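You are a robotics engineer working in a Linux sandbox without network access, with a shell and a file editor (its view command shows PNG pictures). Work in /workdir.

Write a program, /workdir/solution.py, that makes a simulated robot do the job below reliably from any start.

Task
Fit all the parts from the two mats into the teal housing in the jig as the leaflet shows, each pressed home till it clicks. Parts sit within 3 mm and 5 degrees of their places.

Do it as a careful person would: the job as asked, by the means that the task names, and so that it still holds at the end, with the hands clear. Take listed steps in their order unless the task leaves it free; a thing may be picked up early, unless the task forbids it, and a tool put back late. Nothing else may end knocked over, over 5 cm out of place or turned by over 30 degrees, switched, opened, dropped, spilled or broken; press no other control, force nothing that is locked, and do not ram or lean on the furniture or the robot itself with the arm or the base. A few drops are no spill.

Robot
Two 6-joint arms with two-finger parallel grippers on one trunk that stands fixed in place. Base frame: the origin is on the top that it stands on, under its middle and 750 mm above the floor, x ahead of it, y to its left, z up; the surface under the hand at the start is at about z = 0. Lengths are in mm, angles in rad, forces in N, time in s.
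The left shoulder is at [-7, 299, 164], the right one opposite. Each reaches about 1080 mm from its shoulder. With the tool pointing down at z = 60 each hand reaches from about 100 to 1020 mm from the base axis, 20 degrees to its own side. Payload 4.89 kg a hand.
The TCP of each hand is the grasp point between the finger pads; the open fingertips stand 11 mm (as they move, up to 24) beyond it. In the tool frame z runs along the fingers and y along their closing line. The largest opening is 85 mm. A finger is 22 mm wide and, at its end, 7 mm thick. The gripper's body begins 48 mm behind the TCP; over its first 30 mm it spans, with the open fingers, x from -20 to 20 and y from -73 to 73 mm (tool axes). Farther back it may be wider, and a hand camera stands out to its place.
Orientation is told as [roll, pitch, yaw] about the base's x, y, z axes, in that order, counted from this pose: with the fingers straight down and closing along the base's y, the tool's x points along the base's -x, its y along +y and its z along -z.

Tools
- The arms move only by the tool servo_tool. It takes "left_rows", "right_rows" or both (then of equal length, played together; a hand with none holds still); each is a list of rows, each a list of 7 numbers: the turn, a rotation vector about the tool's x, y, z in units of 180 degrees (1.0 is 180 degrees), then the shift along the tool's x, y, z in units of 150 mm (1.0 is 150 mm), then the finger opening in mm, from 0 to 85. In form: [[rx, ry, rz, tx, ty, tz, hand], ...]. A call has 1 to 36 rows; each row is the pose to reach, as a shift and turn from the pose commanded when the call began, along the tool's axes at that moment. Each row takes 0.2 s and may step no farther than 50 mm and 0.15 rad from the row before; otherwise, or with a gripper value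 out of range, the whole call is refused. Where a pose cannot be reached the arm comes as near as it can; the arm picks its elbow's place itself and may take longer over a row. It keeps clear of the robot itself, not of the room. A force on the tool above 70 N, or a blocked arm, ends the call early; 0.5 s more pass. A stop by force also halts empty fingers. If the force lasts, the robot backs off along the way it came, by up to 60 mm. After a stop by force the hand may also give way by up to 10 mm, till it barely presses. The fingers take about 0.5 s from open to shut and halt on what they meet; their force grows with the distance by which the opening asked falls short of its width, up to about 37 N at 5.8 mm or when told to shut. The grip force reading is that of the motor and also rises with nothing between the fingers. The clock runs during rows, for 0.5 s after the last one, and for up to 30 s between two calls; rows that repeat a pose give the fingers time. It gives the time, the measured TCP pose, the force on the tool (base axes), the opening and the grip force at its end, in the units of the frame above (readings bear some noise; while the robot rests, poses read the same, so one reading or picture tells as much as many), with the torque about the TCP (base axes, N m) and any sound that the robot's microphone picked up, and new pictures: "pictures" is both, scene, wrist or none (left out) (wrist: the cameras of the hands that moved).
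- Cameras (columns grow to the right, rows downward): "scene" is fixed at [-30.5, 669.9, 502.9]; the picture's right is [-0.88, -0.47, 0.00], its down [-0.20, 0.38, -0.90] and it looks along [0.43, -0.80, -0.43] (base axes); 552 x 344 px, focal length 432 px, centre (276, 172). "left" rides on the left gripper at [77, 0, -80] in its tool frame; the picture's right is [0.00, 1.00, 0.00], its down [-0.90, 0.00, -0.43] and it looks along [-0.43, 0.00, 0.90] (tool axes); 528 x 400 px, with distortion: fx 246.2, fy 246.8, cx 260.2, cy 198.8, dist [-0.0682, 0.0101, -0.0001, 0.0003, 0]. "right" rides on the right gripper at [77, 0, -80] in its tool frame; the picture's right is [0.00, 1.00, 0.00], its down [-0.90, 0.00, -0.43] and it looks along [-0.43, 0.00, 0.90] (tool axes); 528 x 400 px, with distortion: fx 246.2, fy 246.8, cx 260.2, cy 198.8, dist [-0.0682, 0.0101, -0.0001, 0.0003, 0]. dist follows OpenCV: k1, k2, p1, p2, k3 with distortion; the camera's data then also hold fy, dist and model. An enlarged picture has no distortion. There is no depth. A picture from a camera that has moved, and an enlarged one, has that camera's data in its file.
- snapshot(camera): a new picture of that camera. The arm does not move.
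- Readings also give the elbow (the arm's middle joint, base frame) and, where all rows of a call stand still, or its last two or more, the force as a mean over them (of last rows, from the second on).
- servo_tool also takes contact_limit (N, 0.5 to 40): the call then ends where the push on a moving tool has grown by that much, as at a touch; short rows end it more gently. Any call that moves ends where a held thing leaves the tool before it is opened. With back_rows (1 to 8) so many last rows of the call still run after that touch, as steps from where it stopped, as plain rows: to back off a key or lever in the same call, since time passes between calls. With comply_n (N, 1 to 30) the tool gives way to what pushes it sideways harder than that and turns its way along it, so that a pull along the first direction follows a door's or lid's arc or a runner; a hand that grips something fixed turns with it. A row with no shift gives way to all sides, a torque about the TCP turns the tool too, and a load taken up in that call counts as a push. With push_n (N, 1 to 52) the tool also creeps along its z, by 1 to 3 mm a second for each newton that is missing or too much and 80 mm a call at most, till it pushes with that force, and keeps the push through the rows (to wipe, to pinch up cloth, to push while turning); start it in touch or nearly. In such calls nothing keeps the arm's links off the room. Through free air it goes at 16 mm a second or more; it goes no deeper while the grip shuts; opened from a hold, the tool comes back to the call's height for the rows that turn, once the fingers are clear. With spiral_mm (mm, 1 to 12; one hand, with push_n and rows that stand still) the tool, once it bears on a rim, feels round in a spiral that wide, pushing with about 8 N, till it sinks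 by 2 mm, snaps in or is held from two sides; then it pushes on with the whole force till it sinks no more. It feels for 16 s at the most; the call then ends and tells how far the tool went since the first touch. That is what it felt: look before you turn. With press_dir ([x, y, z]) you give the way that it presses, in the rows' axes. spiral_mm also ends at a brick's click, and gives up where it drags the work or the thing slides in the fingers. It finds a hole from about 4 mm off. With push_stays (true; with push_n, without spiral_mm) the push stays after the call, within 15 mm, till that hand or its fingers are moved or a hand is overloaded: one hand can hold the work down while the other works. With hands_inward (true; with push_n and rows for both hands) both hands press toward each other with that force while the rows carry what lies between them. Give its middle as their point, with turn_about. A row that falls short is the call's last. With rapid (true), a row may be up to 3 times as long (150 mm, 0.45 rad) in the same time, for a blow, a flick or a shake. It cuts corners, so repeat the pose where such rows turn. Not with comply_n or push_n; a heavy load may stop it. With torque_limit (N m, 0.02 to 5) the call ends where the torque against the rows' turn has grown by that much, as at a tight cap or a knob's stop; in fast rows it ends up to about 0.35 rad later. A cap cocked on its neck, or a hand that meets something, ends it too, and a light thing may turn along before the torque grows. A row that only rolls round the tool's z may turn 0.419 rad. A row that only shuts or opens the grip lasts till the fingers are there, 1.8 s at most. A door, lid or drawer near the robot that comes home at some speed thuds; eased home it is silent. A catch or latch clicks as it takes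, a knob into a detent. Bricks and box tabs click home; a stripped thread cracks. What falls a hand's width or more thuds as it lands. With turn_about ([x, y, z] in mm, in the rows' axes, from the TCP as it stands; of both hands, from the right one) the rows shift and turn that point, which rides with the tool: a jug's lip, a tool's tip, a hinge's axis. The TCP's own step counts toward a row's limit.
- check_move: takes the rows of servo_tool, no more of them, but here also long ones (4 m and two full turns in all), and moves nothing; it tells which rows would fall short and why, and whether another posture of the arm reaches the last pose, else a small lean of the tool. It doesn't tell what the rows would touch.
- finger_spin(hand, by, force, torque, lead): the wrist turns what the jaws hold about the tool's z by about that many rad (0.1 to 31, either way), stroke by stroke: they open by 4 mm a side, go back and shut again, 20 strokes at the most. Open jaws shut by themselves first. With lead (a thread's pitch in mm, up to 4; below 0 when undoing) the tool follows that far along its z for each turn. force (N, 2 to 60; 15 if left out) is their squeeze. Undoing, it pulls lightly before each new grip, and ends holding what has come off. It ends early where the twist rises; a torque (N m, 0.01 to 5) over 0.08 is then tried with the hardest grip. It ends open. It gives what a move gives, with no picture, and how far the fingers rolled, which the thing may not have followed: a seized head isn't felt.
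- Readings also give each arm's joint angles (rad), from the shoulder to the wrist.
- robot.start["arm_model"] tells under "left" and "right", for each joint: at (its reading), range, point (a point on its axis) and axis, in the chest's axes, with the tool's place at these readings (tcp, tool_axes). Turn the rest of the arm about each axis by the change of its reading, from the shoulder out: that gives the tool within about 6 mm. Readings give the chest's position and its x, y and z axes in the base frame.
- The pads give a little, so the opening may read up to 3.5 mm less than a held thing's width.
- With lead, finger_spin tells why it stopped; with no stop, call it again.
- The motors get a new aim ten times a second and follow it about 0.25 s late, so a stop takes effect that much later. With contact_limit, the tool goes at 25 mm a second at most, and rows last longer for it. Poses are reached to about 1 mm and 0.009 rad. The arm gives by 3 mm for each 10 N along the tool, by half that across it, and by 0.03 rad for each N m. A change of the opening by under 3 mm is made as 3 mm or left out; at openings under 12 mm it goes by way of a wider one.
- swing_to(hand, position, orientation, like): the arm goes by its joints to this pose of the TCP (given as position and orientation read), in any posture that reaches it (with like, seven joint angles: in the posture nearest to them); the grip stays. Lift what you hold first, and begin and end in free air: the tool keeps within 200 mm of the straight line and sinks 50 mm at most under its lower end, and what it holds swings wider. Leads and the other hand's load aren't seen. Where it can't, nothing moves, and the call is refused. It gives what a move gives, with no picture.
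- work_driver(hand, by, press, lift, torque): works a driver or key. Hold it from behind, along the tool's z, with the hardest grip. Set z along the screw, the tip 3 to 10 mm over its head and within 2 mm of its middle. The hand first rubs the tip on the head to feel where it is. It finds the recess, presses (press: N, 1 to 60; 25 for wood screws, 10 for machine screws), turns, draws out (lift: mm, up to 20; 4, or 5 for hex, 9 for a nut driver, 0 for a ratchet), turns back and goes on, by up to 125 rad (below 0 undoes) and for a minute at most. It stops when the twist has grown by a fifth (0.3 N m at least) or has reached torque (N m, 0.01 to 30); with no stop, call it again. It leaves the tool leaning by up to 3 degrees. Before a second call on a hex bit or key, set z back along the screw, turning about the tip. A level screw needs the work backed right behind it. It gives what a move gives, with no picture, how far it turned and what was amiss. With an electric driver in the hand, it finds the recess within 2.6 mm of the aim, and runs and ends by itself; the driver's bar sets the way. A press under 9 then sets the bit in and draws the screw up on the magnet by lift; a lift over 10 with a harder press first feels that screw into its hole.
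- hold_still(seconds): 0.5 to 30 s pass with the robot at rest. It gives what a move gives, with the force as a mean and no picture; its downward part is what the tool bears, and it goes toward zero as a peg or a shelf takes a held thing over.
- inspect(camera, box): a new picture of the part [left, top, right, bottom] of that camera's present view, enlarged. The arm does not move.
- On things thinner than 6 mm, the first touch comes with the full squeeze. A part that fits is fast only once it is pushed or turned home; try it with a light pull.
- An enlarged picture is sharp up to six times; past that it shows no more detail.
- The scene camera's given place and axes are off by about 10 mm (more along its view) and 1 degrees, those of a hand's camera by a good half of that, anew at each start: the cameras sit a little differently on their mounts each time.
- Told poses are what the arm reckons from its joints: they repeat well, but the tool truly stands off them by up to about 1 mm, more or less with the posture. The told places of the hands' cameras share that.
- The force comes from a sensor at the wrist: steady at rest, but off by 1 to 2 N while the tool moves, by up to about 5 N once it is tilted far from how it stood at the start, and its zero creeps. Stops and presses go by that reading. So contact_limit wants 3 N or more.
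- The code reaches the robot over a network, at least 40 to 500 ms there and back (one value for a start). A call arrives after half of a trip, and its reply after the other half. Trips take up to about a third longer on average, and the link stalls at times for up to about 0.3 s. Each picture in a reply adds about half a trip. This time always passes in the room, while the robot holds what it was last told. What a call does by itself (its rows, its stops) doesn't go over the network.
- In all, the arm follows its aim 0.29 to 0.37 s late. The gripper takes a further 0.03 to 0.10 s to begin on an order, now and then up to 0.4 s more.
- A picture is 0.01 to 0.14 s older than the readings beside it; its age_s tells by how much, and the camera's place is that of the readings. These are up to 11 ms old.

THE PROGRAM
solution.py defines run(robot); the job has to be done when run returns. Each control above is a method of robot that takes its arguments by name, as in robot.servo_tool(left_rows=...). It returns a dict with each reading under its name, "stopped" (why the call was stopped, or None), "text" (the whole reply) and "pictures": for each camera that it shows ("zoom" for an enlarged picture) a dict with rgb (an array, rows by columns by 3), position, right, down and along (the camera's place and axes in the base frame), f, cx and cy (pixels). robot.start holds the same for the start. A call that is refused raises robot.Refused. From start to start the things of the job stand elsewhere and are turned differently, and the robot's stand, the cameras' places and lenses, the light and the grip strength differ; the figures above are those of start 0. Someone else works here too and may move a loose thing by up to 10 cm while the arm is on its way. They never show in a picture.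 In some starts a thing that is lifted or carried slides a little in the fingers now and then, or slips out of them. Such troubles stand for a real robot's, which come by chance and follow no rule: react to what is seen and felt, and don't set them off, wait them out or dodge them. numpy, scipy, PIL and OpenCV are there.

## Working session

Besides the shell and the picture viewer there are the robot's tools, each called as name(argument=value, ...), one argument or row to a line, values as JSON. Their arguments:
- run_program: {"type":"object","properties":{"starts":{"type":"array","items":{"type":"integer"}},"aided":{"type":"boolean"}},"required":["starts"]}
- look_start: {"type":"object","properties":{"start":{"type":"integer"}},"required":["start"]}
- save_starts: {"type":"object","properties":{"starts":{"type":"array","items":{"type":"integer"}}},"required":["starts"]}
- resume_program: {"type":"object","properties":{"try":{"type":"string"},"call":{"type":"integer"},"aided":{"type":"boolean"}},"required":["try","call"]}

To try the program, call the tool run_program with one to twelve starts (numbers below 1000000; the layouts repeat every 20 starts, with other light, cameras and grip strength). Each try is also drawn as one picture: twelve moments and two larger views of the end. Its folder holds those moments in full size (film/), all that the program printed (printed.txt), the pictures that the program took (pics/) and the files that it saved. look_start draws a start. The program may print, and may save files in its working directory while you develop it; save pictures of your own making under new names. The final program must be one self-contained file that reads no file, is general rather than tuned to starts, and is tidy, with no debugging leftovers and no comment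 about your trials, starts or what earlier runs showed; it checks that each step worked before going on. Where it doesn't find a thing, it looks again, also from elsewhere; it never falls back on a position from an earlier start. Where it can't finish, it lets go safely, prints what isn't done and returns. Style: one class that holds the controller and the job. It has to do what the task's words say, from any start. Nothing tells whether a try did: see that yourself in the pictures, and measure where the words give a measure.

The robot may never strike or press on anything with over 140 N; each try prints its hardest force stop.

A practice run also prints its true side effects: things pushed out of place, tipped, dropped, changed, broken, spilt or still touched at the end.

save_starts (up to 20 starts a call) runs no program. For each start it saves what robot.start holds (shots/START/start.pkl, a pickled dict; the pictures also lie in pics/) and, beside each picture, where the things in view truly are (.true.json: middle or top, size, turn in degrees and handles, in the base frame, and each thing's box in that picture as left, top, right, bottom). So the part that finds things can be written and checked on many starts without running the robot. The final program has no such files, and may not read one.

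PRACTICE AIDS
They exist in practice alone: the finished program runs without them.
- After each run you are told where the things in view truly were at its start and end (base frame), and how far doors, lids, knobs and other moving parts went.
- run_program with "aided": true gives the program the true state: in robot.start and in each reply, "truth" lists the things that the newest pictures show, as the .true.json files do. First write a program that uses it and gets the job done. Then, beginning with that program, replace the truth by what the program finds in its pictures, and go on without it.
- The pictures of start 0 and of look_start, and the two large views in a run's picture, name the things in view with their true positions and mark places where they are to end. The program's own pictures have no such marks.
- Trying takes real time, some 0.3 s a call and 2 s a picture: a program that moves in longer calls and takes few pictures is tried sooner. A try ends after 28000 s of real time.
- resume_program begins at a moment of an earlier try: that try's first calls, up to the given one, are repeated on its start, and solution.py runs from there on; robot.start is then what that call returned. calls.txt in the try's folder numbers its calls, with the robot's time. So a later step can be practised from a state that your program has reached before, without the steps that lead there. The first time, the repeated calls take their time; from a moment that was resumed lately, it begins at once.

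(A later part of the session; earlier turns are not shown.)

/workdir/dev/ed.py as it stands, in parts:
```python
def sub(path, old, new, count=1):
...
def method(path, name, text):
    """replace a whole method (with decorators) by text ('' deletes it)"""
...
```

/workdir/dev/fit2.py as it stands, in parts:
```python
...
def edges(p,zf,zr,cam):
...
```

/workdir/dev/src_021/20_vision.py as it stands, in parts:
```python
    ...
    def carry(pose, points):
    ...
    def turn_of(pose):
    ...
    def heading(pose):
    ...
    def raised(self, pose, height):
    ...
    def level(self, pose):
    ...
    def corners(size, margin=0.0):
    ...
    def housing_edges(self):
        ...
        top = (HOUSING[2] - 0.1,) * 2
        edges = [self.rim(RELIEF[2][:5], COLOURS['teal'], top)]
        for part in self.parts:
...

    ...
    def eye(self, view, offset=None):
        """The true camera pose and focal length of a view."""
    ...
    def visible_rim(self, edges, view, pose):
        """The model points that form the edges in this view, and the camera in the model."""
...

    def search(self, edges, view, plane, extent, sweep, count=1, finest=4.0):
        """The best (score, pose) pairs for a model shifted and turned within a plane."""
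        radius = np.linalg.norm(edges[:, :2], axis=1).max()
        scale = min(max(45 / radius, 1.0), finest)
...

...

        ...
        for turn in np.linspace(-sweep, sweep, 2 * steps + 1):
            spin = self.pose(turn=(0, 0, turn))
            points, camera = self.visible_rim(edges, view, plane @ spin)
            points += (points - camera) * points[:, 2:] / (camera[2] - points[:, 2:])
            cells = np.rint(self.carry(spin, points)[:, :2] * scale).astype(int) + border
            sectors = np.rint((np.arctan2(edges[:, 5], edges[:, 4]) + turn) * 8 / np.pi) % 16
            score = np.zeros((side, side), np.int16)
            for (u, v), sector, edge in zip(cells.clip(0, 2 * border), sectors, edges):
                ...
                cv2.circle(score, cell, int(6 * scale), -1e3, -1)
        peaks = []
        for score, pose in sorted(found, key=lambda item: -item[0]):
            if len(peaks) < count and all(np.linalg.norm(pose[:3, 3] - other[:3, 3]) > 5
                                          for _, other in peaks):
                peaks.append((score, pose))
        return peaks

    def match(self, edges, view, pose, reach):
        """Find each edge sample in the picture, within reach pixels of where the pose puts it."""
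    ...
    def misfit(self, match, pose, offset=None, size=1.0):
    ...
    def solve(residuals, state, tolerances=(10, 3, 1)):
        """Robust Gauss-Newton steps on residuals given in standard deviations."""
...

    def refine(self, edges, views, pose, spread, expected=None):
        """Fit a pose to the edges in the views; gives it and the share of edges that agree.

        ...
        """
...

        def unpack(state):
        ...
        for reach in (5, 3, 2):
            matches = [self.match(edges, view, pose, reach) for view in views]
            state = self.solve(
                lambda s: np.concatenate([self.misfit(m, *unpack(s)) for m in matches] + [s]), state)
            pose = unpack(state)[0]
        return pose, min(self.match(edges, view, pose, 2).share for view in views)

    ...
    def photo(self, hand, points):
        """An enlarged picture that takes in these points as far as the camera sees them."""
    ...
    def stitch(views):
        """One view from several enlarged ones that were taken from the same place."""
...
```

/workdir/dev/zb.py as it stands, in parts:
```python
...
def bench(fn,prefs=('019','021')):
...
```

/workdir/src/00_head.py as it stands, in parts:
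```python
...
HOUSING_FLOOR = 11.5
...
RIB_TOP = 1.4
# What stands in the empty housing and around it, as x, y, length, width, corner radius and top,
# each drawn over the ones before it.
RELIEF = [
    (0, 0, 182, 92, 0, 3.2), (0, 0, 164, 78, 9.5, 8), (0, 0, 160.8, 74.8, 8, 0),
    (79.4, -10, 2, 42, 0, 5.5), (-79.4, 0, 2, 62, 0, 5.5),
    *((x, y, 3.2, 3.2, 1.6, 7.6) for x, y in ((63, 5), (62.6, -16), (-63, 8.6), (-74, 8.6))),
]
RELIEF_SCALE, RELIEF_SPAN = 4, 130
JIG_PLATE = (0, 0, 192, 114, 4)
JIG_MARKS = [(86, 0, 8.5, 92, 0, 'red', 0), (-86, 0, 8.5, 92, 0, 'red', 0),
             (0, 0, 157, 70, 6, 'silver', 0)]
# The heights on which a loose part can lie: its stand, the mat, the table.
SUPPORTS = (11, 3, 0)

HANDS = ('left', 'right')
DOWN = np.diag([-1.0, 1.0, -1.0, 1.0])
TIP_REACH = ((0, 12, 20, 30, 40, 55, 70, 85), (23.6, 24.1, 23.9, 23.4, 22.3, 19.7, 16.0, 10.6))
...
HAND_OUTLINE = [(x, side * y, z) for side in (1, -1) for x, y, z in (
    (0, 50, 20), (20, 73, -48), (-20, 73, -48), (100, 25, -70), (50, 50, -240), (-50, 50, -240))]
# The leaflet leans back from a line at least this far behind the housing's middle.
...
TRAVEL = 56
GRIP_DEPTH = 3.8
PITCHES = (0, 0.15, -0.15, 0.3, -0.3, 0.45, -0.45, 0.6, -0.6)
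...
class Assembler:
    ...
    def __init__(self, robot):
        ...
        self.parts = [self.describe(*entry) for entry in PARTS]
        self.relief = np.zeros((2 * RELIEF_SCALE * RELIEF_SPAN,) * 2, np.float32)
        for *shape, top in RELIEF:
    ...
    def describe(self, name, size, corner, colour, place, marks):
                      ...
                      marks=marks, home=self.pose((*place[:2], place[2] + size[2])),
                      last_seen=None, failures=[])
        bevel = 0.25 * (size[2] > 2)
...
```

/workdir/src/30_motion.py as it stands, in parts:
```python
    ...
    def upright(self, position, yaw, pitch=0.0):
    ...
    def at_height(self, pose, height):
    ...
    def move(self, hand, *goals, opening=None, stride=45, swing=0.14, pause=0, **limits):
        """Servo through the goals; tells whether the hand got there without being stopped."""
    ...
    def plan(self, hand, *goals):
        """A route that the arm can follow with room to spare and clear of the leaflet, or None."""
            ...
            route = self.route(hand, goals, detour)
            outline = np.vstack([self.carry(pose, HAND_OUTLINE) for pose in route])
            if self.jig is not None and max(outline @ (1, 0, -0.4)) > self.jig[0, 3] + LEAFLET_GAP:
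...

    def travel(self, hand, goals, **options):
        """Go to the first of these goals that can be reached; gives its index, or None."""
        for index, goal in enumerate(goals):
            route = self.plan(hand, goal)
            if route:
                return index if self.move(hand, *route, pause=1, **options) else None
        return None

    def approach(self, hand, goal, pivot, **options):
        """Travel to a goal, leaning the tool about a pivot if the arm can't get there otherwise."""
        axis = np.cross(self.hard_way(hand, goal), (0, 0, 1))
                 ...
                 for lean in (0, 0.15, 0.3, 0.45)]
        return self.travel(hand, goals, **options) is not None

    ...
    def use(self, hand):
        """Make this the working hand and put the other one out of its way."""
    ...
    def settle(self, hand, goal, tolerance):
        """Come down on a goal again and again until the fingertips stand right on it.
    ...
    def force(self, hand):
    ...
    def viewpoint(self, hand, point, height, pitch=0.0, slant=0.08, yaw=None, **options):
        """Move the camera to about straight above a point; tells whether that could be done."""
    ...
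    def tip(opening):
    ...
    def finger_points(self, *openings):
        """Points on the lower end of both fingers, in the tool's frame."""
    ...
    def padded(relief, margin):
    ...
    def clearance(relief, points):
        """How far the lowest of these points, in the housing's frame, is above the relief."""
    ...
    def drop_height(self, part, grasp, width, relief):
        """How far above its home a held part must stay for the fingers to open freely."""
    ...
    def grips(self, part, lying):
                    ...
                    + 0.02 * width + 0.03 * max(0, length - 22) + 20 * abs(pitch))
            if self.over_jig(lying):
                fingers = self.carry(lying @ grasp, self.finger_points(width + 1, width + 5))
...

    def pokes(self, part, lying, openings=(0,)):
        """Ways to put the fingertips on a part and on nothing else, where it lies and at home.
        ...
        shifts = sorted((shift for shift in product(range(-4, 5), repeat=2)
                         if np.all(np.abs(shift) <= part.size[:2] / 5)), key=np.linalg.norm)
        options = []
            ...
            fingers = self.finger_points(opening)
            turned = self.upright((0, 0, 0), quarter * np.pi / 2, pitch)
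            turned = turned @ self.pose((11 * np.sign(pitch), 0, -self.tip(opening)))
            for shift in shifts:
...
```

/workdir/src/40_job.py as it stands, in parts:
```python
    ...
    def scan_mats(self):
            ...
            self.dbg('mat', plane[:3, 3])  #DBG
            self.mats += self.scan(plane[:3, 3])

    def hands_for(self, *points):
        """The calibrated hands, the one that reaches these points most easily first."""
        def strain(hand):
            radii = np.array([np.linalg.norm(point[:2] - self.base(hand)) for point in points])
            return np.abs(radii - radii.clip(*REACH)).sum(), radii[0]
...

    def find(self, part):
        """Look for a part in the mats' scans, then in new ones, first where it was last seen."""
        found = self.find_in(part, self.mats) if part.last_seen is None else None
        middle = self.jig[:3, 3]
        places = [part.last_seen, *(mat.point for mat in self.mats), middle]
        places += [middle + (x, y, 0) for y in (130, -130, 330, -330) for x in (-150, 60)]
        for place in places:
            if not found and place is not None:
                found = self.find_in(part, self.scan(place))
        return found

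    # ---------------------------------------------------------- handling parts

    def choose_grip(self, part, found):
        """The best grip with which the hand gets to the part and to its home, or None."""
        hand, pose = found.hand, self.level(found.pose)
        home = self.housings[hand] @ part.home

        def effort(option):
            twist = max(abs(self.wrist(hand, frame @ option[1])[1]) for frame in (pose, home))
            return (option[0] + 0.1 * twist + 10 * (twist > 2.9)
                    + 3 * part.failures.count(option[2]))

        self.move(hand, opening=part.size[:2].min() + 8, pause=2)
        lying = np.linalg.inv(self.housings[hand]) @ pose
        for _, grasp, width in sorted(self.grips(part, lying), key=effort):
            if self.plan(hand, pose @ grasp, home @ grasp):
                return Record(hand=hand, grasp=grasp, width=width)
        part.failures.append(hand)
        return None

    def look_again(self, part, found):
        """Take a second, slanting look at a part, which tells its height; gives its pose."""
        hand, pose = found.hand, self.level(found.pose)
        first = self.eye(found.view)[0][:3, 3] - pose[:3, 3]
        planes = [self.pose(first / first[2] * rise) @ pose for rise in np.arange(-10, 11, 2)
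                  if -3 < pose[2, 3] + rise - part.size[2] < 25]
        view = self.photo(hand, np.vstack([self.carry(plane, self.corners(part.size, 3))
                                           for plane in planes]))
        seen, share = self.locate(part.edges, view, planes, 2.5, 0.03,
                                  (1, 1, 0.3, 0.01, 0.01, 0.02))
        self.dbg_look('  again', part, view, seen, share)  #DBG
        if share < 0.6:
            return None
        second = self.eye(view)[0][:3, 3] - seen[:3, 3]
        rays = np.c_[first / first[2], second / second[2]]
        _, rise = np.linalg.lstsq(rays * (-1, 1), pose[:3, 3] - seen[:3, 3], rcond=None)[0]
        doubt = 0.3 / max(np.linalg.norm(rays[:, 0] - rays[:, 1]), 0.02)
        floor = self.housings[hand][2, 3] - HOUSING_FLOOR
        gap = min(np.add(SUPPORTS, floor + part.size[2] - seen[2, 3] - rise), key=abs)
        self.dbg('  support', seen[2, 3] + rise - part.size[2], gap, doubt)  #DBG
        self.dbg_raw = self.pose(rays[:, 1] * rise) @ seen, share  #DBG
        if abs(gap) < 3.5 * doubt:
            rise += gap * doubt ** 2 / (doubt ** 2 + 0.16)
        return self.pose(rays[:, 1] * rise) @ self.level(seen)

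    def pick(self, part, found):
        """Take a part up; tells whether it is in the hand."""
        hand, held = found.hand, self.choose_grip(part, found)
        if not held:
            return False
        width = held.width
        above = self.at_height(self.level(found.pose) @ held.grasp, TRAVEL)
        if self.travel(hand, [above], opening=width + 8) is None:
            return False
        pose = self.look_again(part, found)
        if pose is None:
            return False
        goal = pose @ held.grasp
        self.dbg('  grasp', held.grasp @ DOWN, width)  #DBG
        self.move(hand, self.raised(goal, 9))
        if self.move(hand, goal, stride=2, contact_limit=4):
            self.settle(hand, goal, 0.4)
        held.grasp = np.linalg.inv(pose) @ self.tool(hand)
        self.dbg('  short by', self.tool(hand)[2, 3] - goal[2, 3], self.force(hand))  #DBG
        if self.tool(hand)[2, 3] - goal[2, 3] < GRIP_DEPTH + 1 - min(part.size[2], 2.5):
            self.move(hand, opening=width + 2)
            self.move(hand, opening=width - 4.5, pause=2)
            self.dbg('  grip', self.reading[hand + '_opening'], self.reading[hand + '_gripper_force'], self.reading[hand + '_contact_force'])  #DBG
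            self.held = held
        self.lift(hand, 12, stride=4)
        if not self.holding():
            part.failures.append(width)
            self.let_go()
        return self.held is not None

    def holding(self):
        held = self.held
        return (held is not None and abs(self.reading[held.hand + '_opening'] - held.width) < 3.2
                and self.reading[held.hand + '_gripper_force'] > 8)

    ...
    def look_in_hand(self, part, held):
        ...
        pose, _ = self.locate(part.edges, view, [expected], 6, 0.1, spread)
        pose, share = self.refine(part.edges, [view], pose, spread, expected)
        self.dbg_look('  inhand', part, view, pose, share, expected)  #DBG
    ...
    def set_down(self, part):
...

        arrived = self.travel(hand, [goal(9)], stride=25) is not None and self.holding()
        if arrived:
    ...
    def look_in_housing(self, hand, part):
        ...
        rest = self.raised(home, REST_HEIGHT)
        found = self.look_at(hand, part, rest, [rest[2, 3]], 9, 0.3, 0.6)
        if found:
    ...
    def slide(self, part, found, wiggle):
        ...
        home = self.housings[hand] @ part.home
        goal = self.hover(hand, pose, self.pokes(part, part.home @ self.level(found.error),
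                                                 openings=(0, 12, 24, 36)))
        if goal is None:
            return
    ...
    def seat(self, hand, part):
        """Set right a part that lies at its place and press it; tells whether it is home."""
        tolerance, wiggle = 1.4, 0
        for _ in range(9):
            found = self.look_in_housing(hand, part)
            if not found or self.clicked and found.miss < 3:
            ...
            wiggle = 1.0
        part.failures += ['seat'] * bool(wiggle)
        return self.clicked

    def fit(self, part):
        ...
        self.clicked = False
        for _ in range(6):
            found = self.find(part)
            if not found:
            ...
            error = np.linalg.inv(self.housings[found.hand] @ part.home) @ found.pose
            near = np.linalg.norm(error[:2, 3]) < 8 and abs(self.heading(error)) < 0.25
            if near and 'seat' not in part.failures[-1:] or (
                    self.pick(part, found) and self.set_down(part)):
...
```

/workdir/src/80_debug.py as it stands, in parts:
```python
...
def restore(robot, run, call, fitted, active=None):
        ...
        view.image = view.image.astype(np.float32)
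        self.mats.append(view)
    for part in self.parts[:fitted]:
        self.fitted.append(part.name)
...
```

View /workdir/dev/a.png

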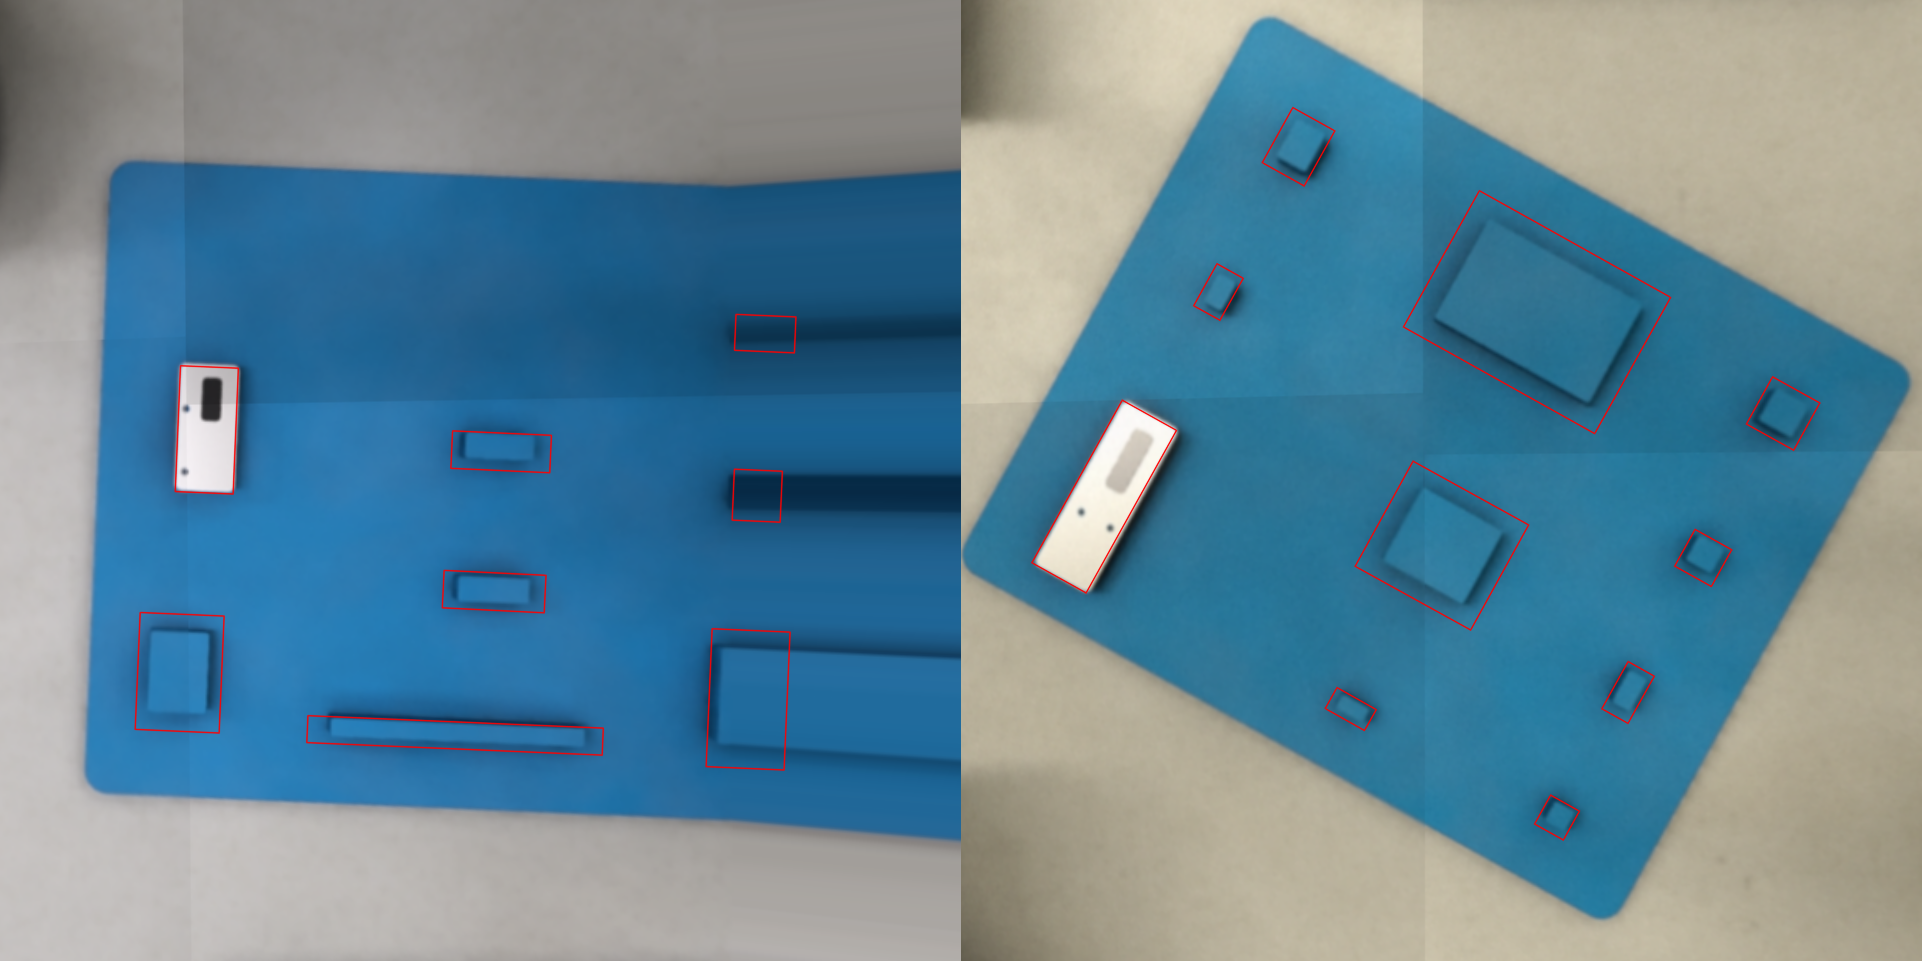

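```bash
cd /workdir && mkdir -p dev/src_031 && cp src/*.py dev/src_031/ && cat > /tmp/ed1.py <<'EOF'
exec(open('dev/ed.py').read())
# ---- head
sub('00_head.py', '''RELIEF = [
    (0, 0, 182, 92, 0, 3.2), (0, 0, 164, 78, 9.5, 8), (0, 0, 160.8, 74.8, 8, 0),
''', '''JIG_PLATE = (0, 0, 192, 114, 4)
HOUSING_INSIDE = (0, 0, 160.8, 74.8, 8)
RELIEF = [
    (*JIG_PLATE, -1.3), (0, 0, 182, 92, 0, 3.2), (0, 0, 164, 78, 9.5, 8), (*HOUSING_INSIDE, 0),
''')
sub('00_head.py', "RELIEF_SCALE, RELIEF_SPAN = 4, 130\nJIG_PLATE = (0, 0, 192, 114, 4)\n", "RELIEF_SCALE, RELIEF_SPAN = 4, 130\n")
sub('00_head.py', '''# What stands in the empty housing and around it, as x, y, length, width, corner radius and top,
# each drawn over the ones before it.
JIG_PLATE = (0, 0, 192, 114, 4)
HOUSING_INSIDE = (0, 0, 160.8, 74.8, 8)
''', '''JIG_PLATE = (0, 0, 192, 114, 4)
HOUSING_INSIDE = (0, 0, 160.8, 74.8, 8)
# What stands in the empty housing and around it, as x, y, length, width, corner radius and top,
# each drawn over the ones before it.
''')
sub('20_vision.py', "RELIEF[2][:5]", "HOUSING_INSIDE")
sub('00_head.py', "self.relief = np.zeros((2 * RELIEF_SCALE * RELIEF_SPAN,) * 2, np.float32)", "self.relief = np.full((2 * RELIEF_SCALE * RELIEF_SPAN,) * 2, -HOUSING_FLOOR, np.float32)")
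sub('00_head.py', "SUPPORTS = (11, 3, 0)\n", "SUPPORTS = (11, 3, 0)\n# How a part that has fallen may lean, as turns about its own axes.\nLEANS = [angle * axis for angle in (0.45, -0.45, 0.9, -0.9) for axis in np.eye(3)[:2]]\n")
sub('00_head.py', "last_seen=None, failures=[])", "stand=None, leads=[], last_seen=None, failures=[])")
# ---- vision
sub('20_vision.py', '''    def search(self, edges, view, plane, extent, sweep, count=1, finest=4.0):
        """The best (score, pose) pairs for a model shifted and turned within a plane."""
        radius''', '''    def search(self, edges, view, start, extent, sweep, count=1, finest=4.0):
        """The best (score, pose) pairs for a model shifted level and turned about the vertical."""
        plane = self.level(start)
        radius''')
sub('20_vision.py', '''            spin = self.pose(turn=(0, 0, turn))
            points, camera = self.visible_rim(edges, view, plane @ spin)
            points += (points - camera) * points[:, 2:] / (camera[2] - points[:, 2:])
            cells = np.rint(self.carry(spin, points)[:, :2] * scale).astype(int) + border
            sectors = np.rint((np.arctan2(edges[:, 5], edges[:, 4]) + turn) * 8 / np.pi) % 16
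''', '''            spin = self.pose(turn=(0, 0, turn)) @ np.linalg.inv(plane) @ start
            points, camera = (self.carry(spin, spots)
                              for spots in self.visible_rim(edges, view, plane @ spin))
            points += (points - camera) * points[:, 2:] / (camera[2] - points[:, 2:])
            cells = np.rint(points[:, :2] * scale).astype(int) + border
            normals = edges[:, 4:6] @ np.linalg.inv(spin[:2, :2])
            sectors = np.rint(np.arctan2(normals[:, 1], normals[:, 0]) * 8 / np.pi) % 16
''')
sub('20_vision.py', '''        peaks = []
        for score, pose in sorted(found, key=lambda item: -item[0]):
            if len(peaks) < count and all(np.linalg.norm(pose[:3, 3] - other[:3, 3]) > 5
                                          for _, other in peaks):
                peaks.append((score, pose))
        return peaks
''', '''        return self.distinct(found, count)

    @staticmethod
    def distinct(found, count):
        """The best of some (score, pose) pairs, one for each place."""
        peaks = []
        for score, pose in sorted(found, key=lambda item: -item[0]):
            if len(peaks) < count and all(np.linalg.norm(pose[:2, 3] - other[:2, 3]) > 5
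                                          for _, other in peaks):
                peaks.append((score, pose))
        return peaks
''')
method('20_vision.py', 'locate', '''
    def locate(self, edges, view, starts, extent, sweep, spread, tries=1):
        """Search a view from several starts and refine the best finds; gives a pose and share."""
        peaks = sorted((self.search(edges, view, start, extent, sweep)[0] for start in starts),
                       key=lambda peak: -peak[0])
        fits = [self.refine(edges, view, self.refine(edges, view, pose, spread)[0], spread)
                for _, pose in peaks[:tries]]
        return max(fits, key=lambda fit: fit[1])
''')
sub('20_vision.py', "def refine(self, edges, views, pose,", "def refine(self, edges, view, pose,")
sub('20_vision.py', "edges in the views; gives", "edges in a view; gives")
sub('20_vision.py', '''            matches = [self.match(edges, view, pose, reach) for view in views]
            state = self.solve(
                lambda s: np.concatenate([self.misfit(m, *unpack(s)) for m in matches] + [s]), state)
''', '''            match = self.match(edges, view, pose, reach)
            state = self.solve(lambda trial: np.r_[self.misfit(match, *unpack(trial)), trial], state)
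''')
sub('20_vision.py', "return pose, min(self.match(edges, view, pose, 2).share for view in views)", "return pose, self.match(edges, view, pose, 2).share")
sub('40_job.py', "self.refine(part.edges, [view], pose, spread, expected)", "self.refine(part.edges, view, pose, spread, expected)")
# ---- motion
method('30_motion.py', 'travel', '''
    def travel(self, hand, goals, **options):
        """Go to the first of these goals that can be reached; tells whether the hand got there."""
        for route in filter(None, (self.plan(hand, goal) for goal in goals)):
            if self.move(hand, *route, pause=1, **options):
                return True
            if self.reading['stopped']:
                break
        return False
''')
sub('30_motion.py', "self.travel(hand, goals, **options) is not None", "self.travel(hand, goals, **options)", 2)
method('30_motion.py', 'over_jig', '')
method('30_motion.py', 'grips', '''
    def headroom(self, part, points):
        """How far the lowest of these points is above the stands and the other parts on them."""
        gaps = [np.inf]
        for other in self.parts:
            if other.stand is not None:
                bare = other is part or other.name in self.fitted
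                size = np.maximum(0.7 * other.size, other.size - 15) if bare else other.size
                local = self.carry(np.linalg.inv(other.stand), points)
                over = np.all(2 * np.abs(local[:, :2]) < size[:2] + 2, axis=1)
                gaps.append(local[over, 2].min(initial=np.inf) + bare * other.size[2])
        return min(gaps)

    def bite(self, part, grasp, width):
        """How far down the part's sides the pads reach."""
        edge = self.carry(grasp, [(x, 0, self.tip(width)) for x in range(-11, 12)])
        beside = np.all(2 * np.abs(edge[:, :2]) < part.size[:2] - 2, axis=1)
        return -edge[beside, 2].min() if beside.sum() > 4 else 0

    def grips(self, part, hand, pose):
        """Ways to hold a part that lies thus, and to let it go at home.

        Each is a cost, the tool's pose in the part's frame and the grip's width.
        """
        relief, options = self.padded(self.relief, 1.0), []
        astray = not self.on_stand(part, pose)
        floor = min(SUPPORTS[1], self.carry(pose, self.corners(part.size) - (0, 0, part.size[2]))[:, 2].min())
        for quarter, offset, pitch in product(range(4), range(-10, 11, 2), PITCHES):
            width, length = part.size[1 - quarter % 2], part.size[quarter % 2]
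            if width > 78 or not astray and (pitch and offset or abs(offset) > 6):
                continue
            grasp = (self.upright((0, 0, -GRIP_DEPTH), quarter * np.pi / 2, pitch)
                     @ self.pose((6 * np.sign(pitch) - offset, 0, -self.tip(width))))
            cost = (self.drop_height(part, grasp, width, relief) + 0.15 * abs(offset)
                    + 0.02 * width + 0.03 * max(0, length - 22) + 20 * abs(pitch))
            if astray:
                tool = pose @ grasp
                if self.lean(tool) > 0.9 or self.carry(tool, HAND_OUTLINE)[:, 2].min() < 22:
                    continue
                fingers = self.carry(tool, self.finger_points(width + 1, width + 8))
                free = min(0, fingers[:, 2].min() - floor, self.headroom(part, fingers),
                           self.clearance(relief, self.carry(np.linalg.inv(self.housings[hand]),
                                                             fingers)))
                bite = self.bite(part, grasp, width) + free / pose[2, 2]
                needed = min(2.5, 0.8 * part.size[2]) if pitch else 3.3
                cost += 20 * max(0, needed - bite) + 4 * self.lean(tool) + 0.3 * abs(offset)
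            options.append((cost, grasp, width))
        return options
''')
sub('00_head.py', '''    (0, 50, 20), (20, 73, -48), (-20, 73, -48), (100, 25, -70), (50, 50, -240), (-50, 50, -240))]''',
 '''    (20, 73, -48), (-20, 73, -48), (100, 25, -70), (50, 50, -240), (-50, 50, -240))]''')
sub('30_motion.py', "outline = np.vstack([self.carry(pose, HAND_OUTLINE) for pose in route])", "outline = np.vstack([self.carry(pose, [*HAND_OUTLINE, (0, 50, 20), (0, -50, 20)])\n                                 for pose in route])")
sub('30_motion.py', "    def pokes(self, part, lying, openings=(0,)):", "    def pokes(self, part, lying, openings=(0,), ahead=0):")
sub('30_motion.py', "if np.all(np.abs(shift) <= part.size[:2] / 5)), key=np.linalg.norm)", "if ahead or np.all(np.abs(shift) <= part.size[:2] / 5)),\n                        key=np.linalg.norm)")
sub('30_motion.py', "            turned = self.upright((0, 0, 0), quarter * np.pi / 2, pitch)\n", "            turned = self.upright((ahead, 0, 0), quarter * np.pi / 2, pitch)\n")
# ---- job
method('40_job.py', 'scan', '''
    def scan(self, point, height=420):
        """Detailed pictures of the table around a point, to look for parts in; one or none."""
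        point, tile = np.array([*point[:2], SUPPORTS[0]]), height * np.array([0.41, 0.48])
        for hand in self.hands_for(point):
            self.use(hand)
            if self.viewpoint(hand, point, height, 0.1, yaw=0, opening=85):
                view = self.stitch([self.photo(hand, point + shift + self.corners(tile, 5))
                                    for shift in self.corners(tile)])
                view.point, view.extent = point, 0.45 * height
                self.dbg_scan(view)  #DBG
                return [view]
        return []
''')
sub('40_job.py', '''            self.mats += self.scan(plane[:3, 3])
''', '''            self.mats += self.scan(plane[:3, 3])
        for part in self.parts:
            part.leads = self.leads(part, self.mats)
            if part.leads:
                part.stand = part.leads[0]
''')
method('40_job.py', 'look_at', '''
    def look_at(self, hand, part, guesses, extent, sweep, needed, leaning=False):
        """Locate a part from close above, or on a slant if glare leaves a doubt; else None."""
        guess, tilt = guesses[0], 0.12 if leaning else 0.02
        height = max(TRAVEL + 80 - guess[2, 3], 1.6 * np.linalg.norm(part.size[:2]) + 19)
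        for slant in (0.08, 0.4):
            if not self.viewpoint(hand, guess[:3, 3], height, slant=slant):
                part.failures.append(hand)
                break
            view = self.photo(hand, self.carry(guess, self.corners(part.size, 0.8 * extent)))
            pose, share = self.locate(part.edges, view, guesses, extent, sweep,
                                      (3, 3, 0.7, tilt, tilt, 0.1), 5 if leaning else 1)
            self.dbg_look('  look', part, view, pose, share)  #DBG
            if share > needed:
                return Record(hand=hand, pose=pose, view=view)
            if share < needed - 0.25:
                break
        return None
''')
method('40_job.py', 'find_in', '''
    def leads(self, part, scans, leans=()):
        """The likeliest poses of a part in some scans, leaving out where others are fitted."""
        taken = [self.carry(self.jig, other.place) for other in self.parts
                 if other.name in self.fitted and np.hypot(*np.subtract(other.place, part.place)[:2]) > 8]
        peaks = self.distinct([
            (score, pose) for view in scans for lean in ((0, 0, 0), *leans) for score, pose in
            self.search(part.edges, view, self.pose(view.point + (0, 0, part.size[2]), lean),
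                        view.extent, np.pi, 5, 420 / view.extent)
            if all(np.hypot(*(pose[:2, 3] - place[:2])) > 4 for place in taken)], 5)
        self.dbg('  peaks', part.name, *['%.2f(%d,%d,%d)' % (s, *p[:2, 3], np.degrees(self.lean(p))) for s, p in peaks])  #DBG
        return [pose for score, pose in peaks if score > max(0.4, 0.75 * peaks[0][0])]

    def follow(self, part, leads, leans=()):
        """Check leads from close up until one of them is the part."""
        for lead in leads:
            hands = self.hands_for(lead[:3, 3], self.carry(self.jig, part.place))
            hand = min(hands, key=part.failures.count)
            self.use(hand)
            guesses = [self.at_height(self.level(lead), bottom + part.size[2]) @ self.pose(turn=lean)
                       for lean in ((0, 0, 0), *leans) for bottom in (*SUPPORTS, 7, 16, 20)]
            found = self.look_at(hand, part, guesses, 12, 0.25, 0.78, bool(leans))
            if found:
                found.pose = self.rested(part, found.pose)
                return found
        return None
''')
method('40_job.py', 'find', '''
    def find(self, part):
        """Look for a part where it should be, then close around there, then all over the bench."""
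        found = self.follow(part, part.leads)
        if part.last_seen is None and part.leads:
            part.last_seen = part.leads[0][:3, 3]
        if not found and part.last_seen is not None:
            found = self.follow(part, self.leads(part, self.scan(part.last_seen, 190), LEANS), LEANS)
        middle = self.jig[:3, 3]
        places = [part.last_seen, *(mat.point for mat in self.mats), middle]
        places += [middle + (x, y, 0) for y in (130, -130, 330, -330) for x in (-150, 60)]
        for place in places:
            if not found and place is not None:
                found = self.follow(part, self.leads(part, self.scan(place)))
        if found:
            bottom = found.pose[2, 3] - part.size[2]
            if not part.handled and not self.lean(found.pose) and abs(bottom - SUPPORTS[0]) < 4:
                part.stand = self.raised(found.pose, SUPPORTS[0] - bottom)
            part.leads, part.last_seen = [], found.pose[:3, 3]
        return found

    def rested(self, part, pose):
        """The pose made level, unless the part clearly leans."""
        limit = max(0.05, 2.4 / np.linalg.norm(part.size[:2]))
        return pose if self.lean(pose) > limit else self.level(pose)

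    @staticmethod
    def on_stand(part, pose):
        return (part.stand is not None and np.abs(pose - part.stand)[:3, :3].max() < 0.05
                and np.hypot(*(pose - part.stand)[:2, 3]) < 1.5)
''')
sub('00_head.py', "last_seen=None, failures=[])", "last_seen=None, handled=False, failures=[])")
sub('40_job.py', "hand, pose = found.hand, self.level(found.pose)\n        home = self.housings[hand] @ part.home\n\n        def effort", "hand, pose = found.hand, found.pose\n        home = self.housings[hand] @ part.home\n\n        def effort")
sub('40_job.py', '''        lying = np.linalg.inv(self.housings[hand]) @ pose
        for _, grasp, width in sorted(self.grips(part, lying), key=effort):
            if self.plan(hand, pose @ grasp, home @ grasp):
''', '''        for cost, grasp, width in sorted(self.grips(part, hand, pose), key=effort)[:150]:
            if self.plan(hand, pose @ grasp, home @ grasp):
                self.dbg('  cost', cost)  #DBG
''')
method('40_job.py', 'look_again', '''
    def look_again(self, part, found):
        """Take a second, slanting look at a part, which tells its height; gives its pose."""
        hand, pose = found.hand, found.pose
        first = self.eye(found.view)[0][:3, 3] - pose[:3, 3]
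        starts = [self.pose(first / first[2] * rise) @ pose for rise in np.arange(-10, 11, 2)]
        view = self.photo(hand, np.vstack([self.carry(start, self.corners(part.size, 3))
                                           for start in starts]))
        tilt = 0.01 if self.on_stand(part, pose) else 0.04
        seen, share = self.locate(part.edges, view, starts, 2.5, 0.03, (1, 1, 0.3, tilt, tilt, 0.02))
        self.dbg_look('  again', part, view, seen, share)  #DBG
        if share < 0.6:
            return None
        second = self.eye(view)[0][:3, 3] - seen[:3, 3]
        rays = np.c_[first / first[2], second / second[2]]
        parallax, apart = rays[:, 0] - rays[:, 1], seen[:3, 3] - pose[:3, 3]
        doubt = (parallax @ parallax / 0.3 ** 2 + 1 / 3 ** 2) ** -0.5
        rise = parallax @ (apart - apart[2] * rays[:, 1]) * (doubt / 0.3) ** 2 - apart[2]
        seen = self.rested(part, seen)
        floor = self.housings[hand][2, 3] - HOUSING_FLOOR
        gap = min(np.add(SUPPORTS, floor + part.size[2] - seen[2, 3] - rise), key=abs)
        self.dbg('  support', seen[2, 3] + rise - part.size[2], gap, doubt, np.degrees(self.lean(seen)))  #DBG
        if abs(gap) < 3.5 * doubt and not self.lean(seen):
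            rise += gap * doubt ** 2 / (doubt ** 2 + 0.16)
        return self.pose(rays[:, 1] * rise) @ seen
''')
method('40_job.py', 'pick', '''
    def pick(self, part, found):
        """Take a part up; tells whether it is in the hand."""
        hand, held = found.hand, self.choose_grip(part, found)
        if not held:
            return False
        width, height = held.width, TRAVEL + 60 * self.lean(found.pose)
        if not self.travel(hand, [self.at_height(found.pose @ held.grasp, height)],
                           opening=width + 8):
            return False
        pose = self.look_again(part, found)
        if pose is None:
            return False
        goal = pose @ held.grasp
        self.dbg('  grasp', held.grasp @ DOWN, width)  #DBG
        part.handled = True
        self.move(hand, self.at_height(goal, height - 8))
        grounded = not self.move(hand, goal, stride=2, contact_limit=4)
        if not grounded:
            self.settle(hand, goal, 0.4)
        held.grasp = np.linalg.inv(pose) @ self.tool(hand)
        self.dbg('  bite', self.bite(part, held.grasp, width), grounded, self.force(hand))  #DBG
        if self.bite(part, held.grasp, width) > -0.5:
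            push = {'push_n': 5} if grounded else {}
            self.move(hand, opening=width + 2, pause=2 * grounded, **push)
            self.move(hand, opening=width - (6.5 if grounded else 4.5), pause=2, **push)
            self.dbg('  grip', self.reading[hand + '_opening'], self.reading[hand + '_gripper_force'], self.reading[hand + '_contact_force'])  #DBG
            self.held = held
        self.move(hand, self.at_height(self.aims[hand], height), stride=5)
        if not self.holding():
            part.failures.append(width)
            self.let_go()
        return self.held is not None
''')
sub('30_motion.py', "return -edge[beside, 2].min() if beside.sum() > 4 else 0", "return -edge[beside, 2].min() if beside.sum() > 4 else -5")
sub('40_job.py', '''abs(self.reading[held.hand + '_opening'] - held.width) < 3.2
                and self.reading[held.hand + '_gripper_force'] > 8)''', '''abs(self.reading[held.hand + '_opening'] - held.width) < 3.6
                and self.reading[held.hand + '_gripper_force'] > 4)''')
sub('40_job.py', "arrived = self.travel(hand, [goal(9)], stride=25) is not None and self.holding()", "arrived = self.travel(hand, [goal(9)] * 2, stride=25) and self.holding()")
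sub('40_job.py', "self.look_at(hand, part, rest, [rest[2, 3]], 9, 0.3, 0.6)", "self.look_at(hand, part, [rest], 9, 0.3, 0.6)")
sub('40_job.py', '''        goal = self.hover(hand, pose, self.pokes(part, part.home @ self.level(found.error),
                                                 openings=(0, 12, 24, 36)))
''', '''        error, ahead = self.level(found.error), 0
        if part.size[0] > 5 * part.size[1] and abs(self.heading(error)) > 0.03:
            ahead = np.copysign(0.3 * part.size[0], self.heading(error) * error[1, 3])
        goal = self.hover(hand, pose, self.pokes(part, part.home @ error, (0, 12, 24, 36), ahead))
''')
sub('40_job.py', '''        part.failures += ['seat'] * bool(wiggle)
''', '')
sub('40_job.py', '''        tolerance, wiggle = 1.4, 0
''', '''        tolerance, wiggle = 1.4, 0
        part.failures.append('seat')
''')
sub('40_job.py', "        for _ in range(6):\n            found = self.find(part)", "        for _ in range(8):\n            found = self.find(part)")
sub('40_job.py', "            near = np.linalg.norm(error[:2, 3]) < 8 and abs(self.heading(error)) < 0.25\n", "            near = np.linalg.norm(error[:2, 3]) < 8 and np.linalg.norm(self.turn_of(error)) < 0.3\n")
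sub('80_debug.py', "        self.mats.append(view)\n", "        view.extent = 189\n        self.mats.append(view)\n    for part in self.parts:\n        part.leads = self.leads(part, self.mats)\n        part.stand = part.leads[0] if part.leads else None\n")
EOF
python3 /tmp/ed1.py; dev/build.sh; grep -n "def lean" -A3 src/20_vision.py
```

```text
1279 solution.py
24:    def lean(pose):
25-        return np.arccos(min(1.0, abs(pose[2, 2])))
26-
27-    def raised(self, pose, height):
```

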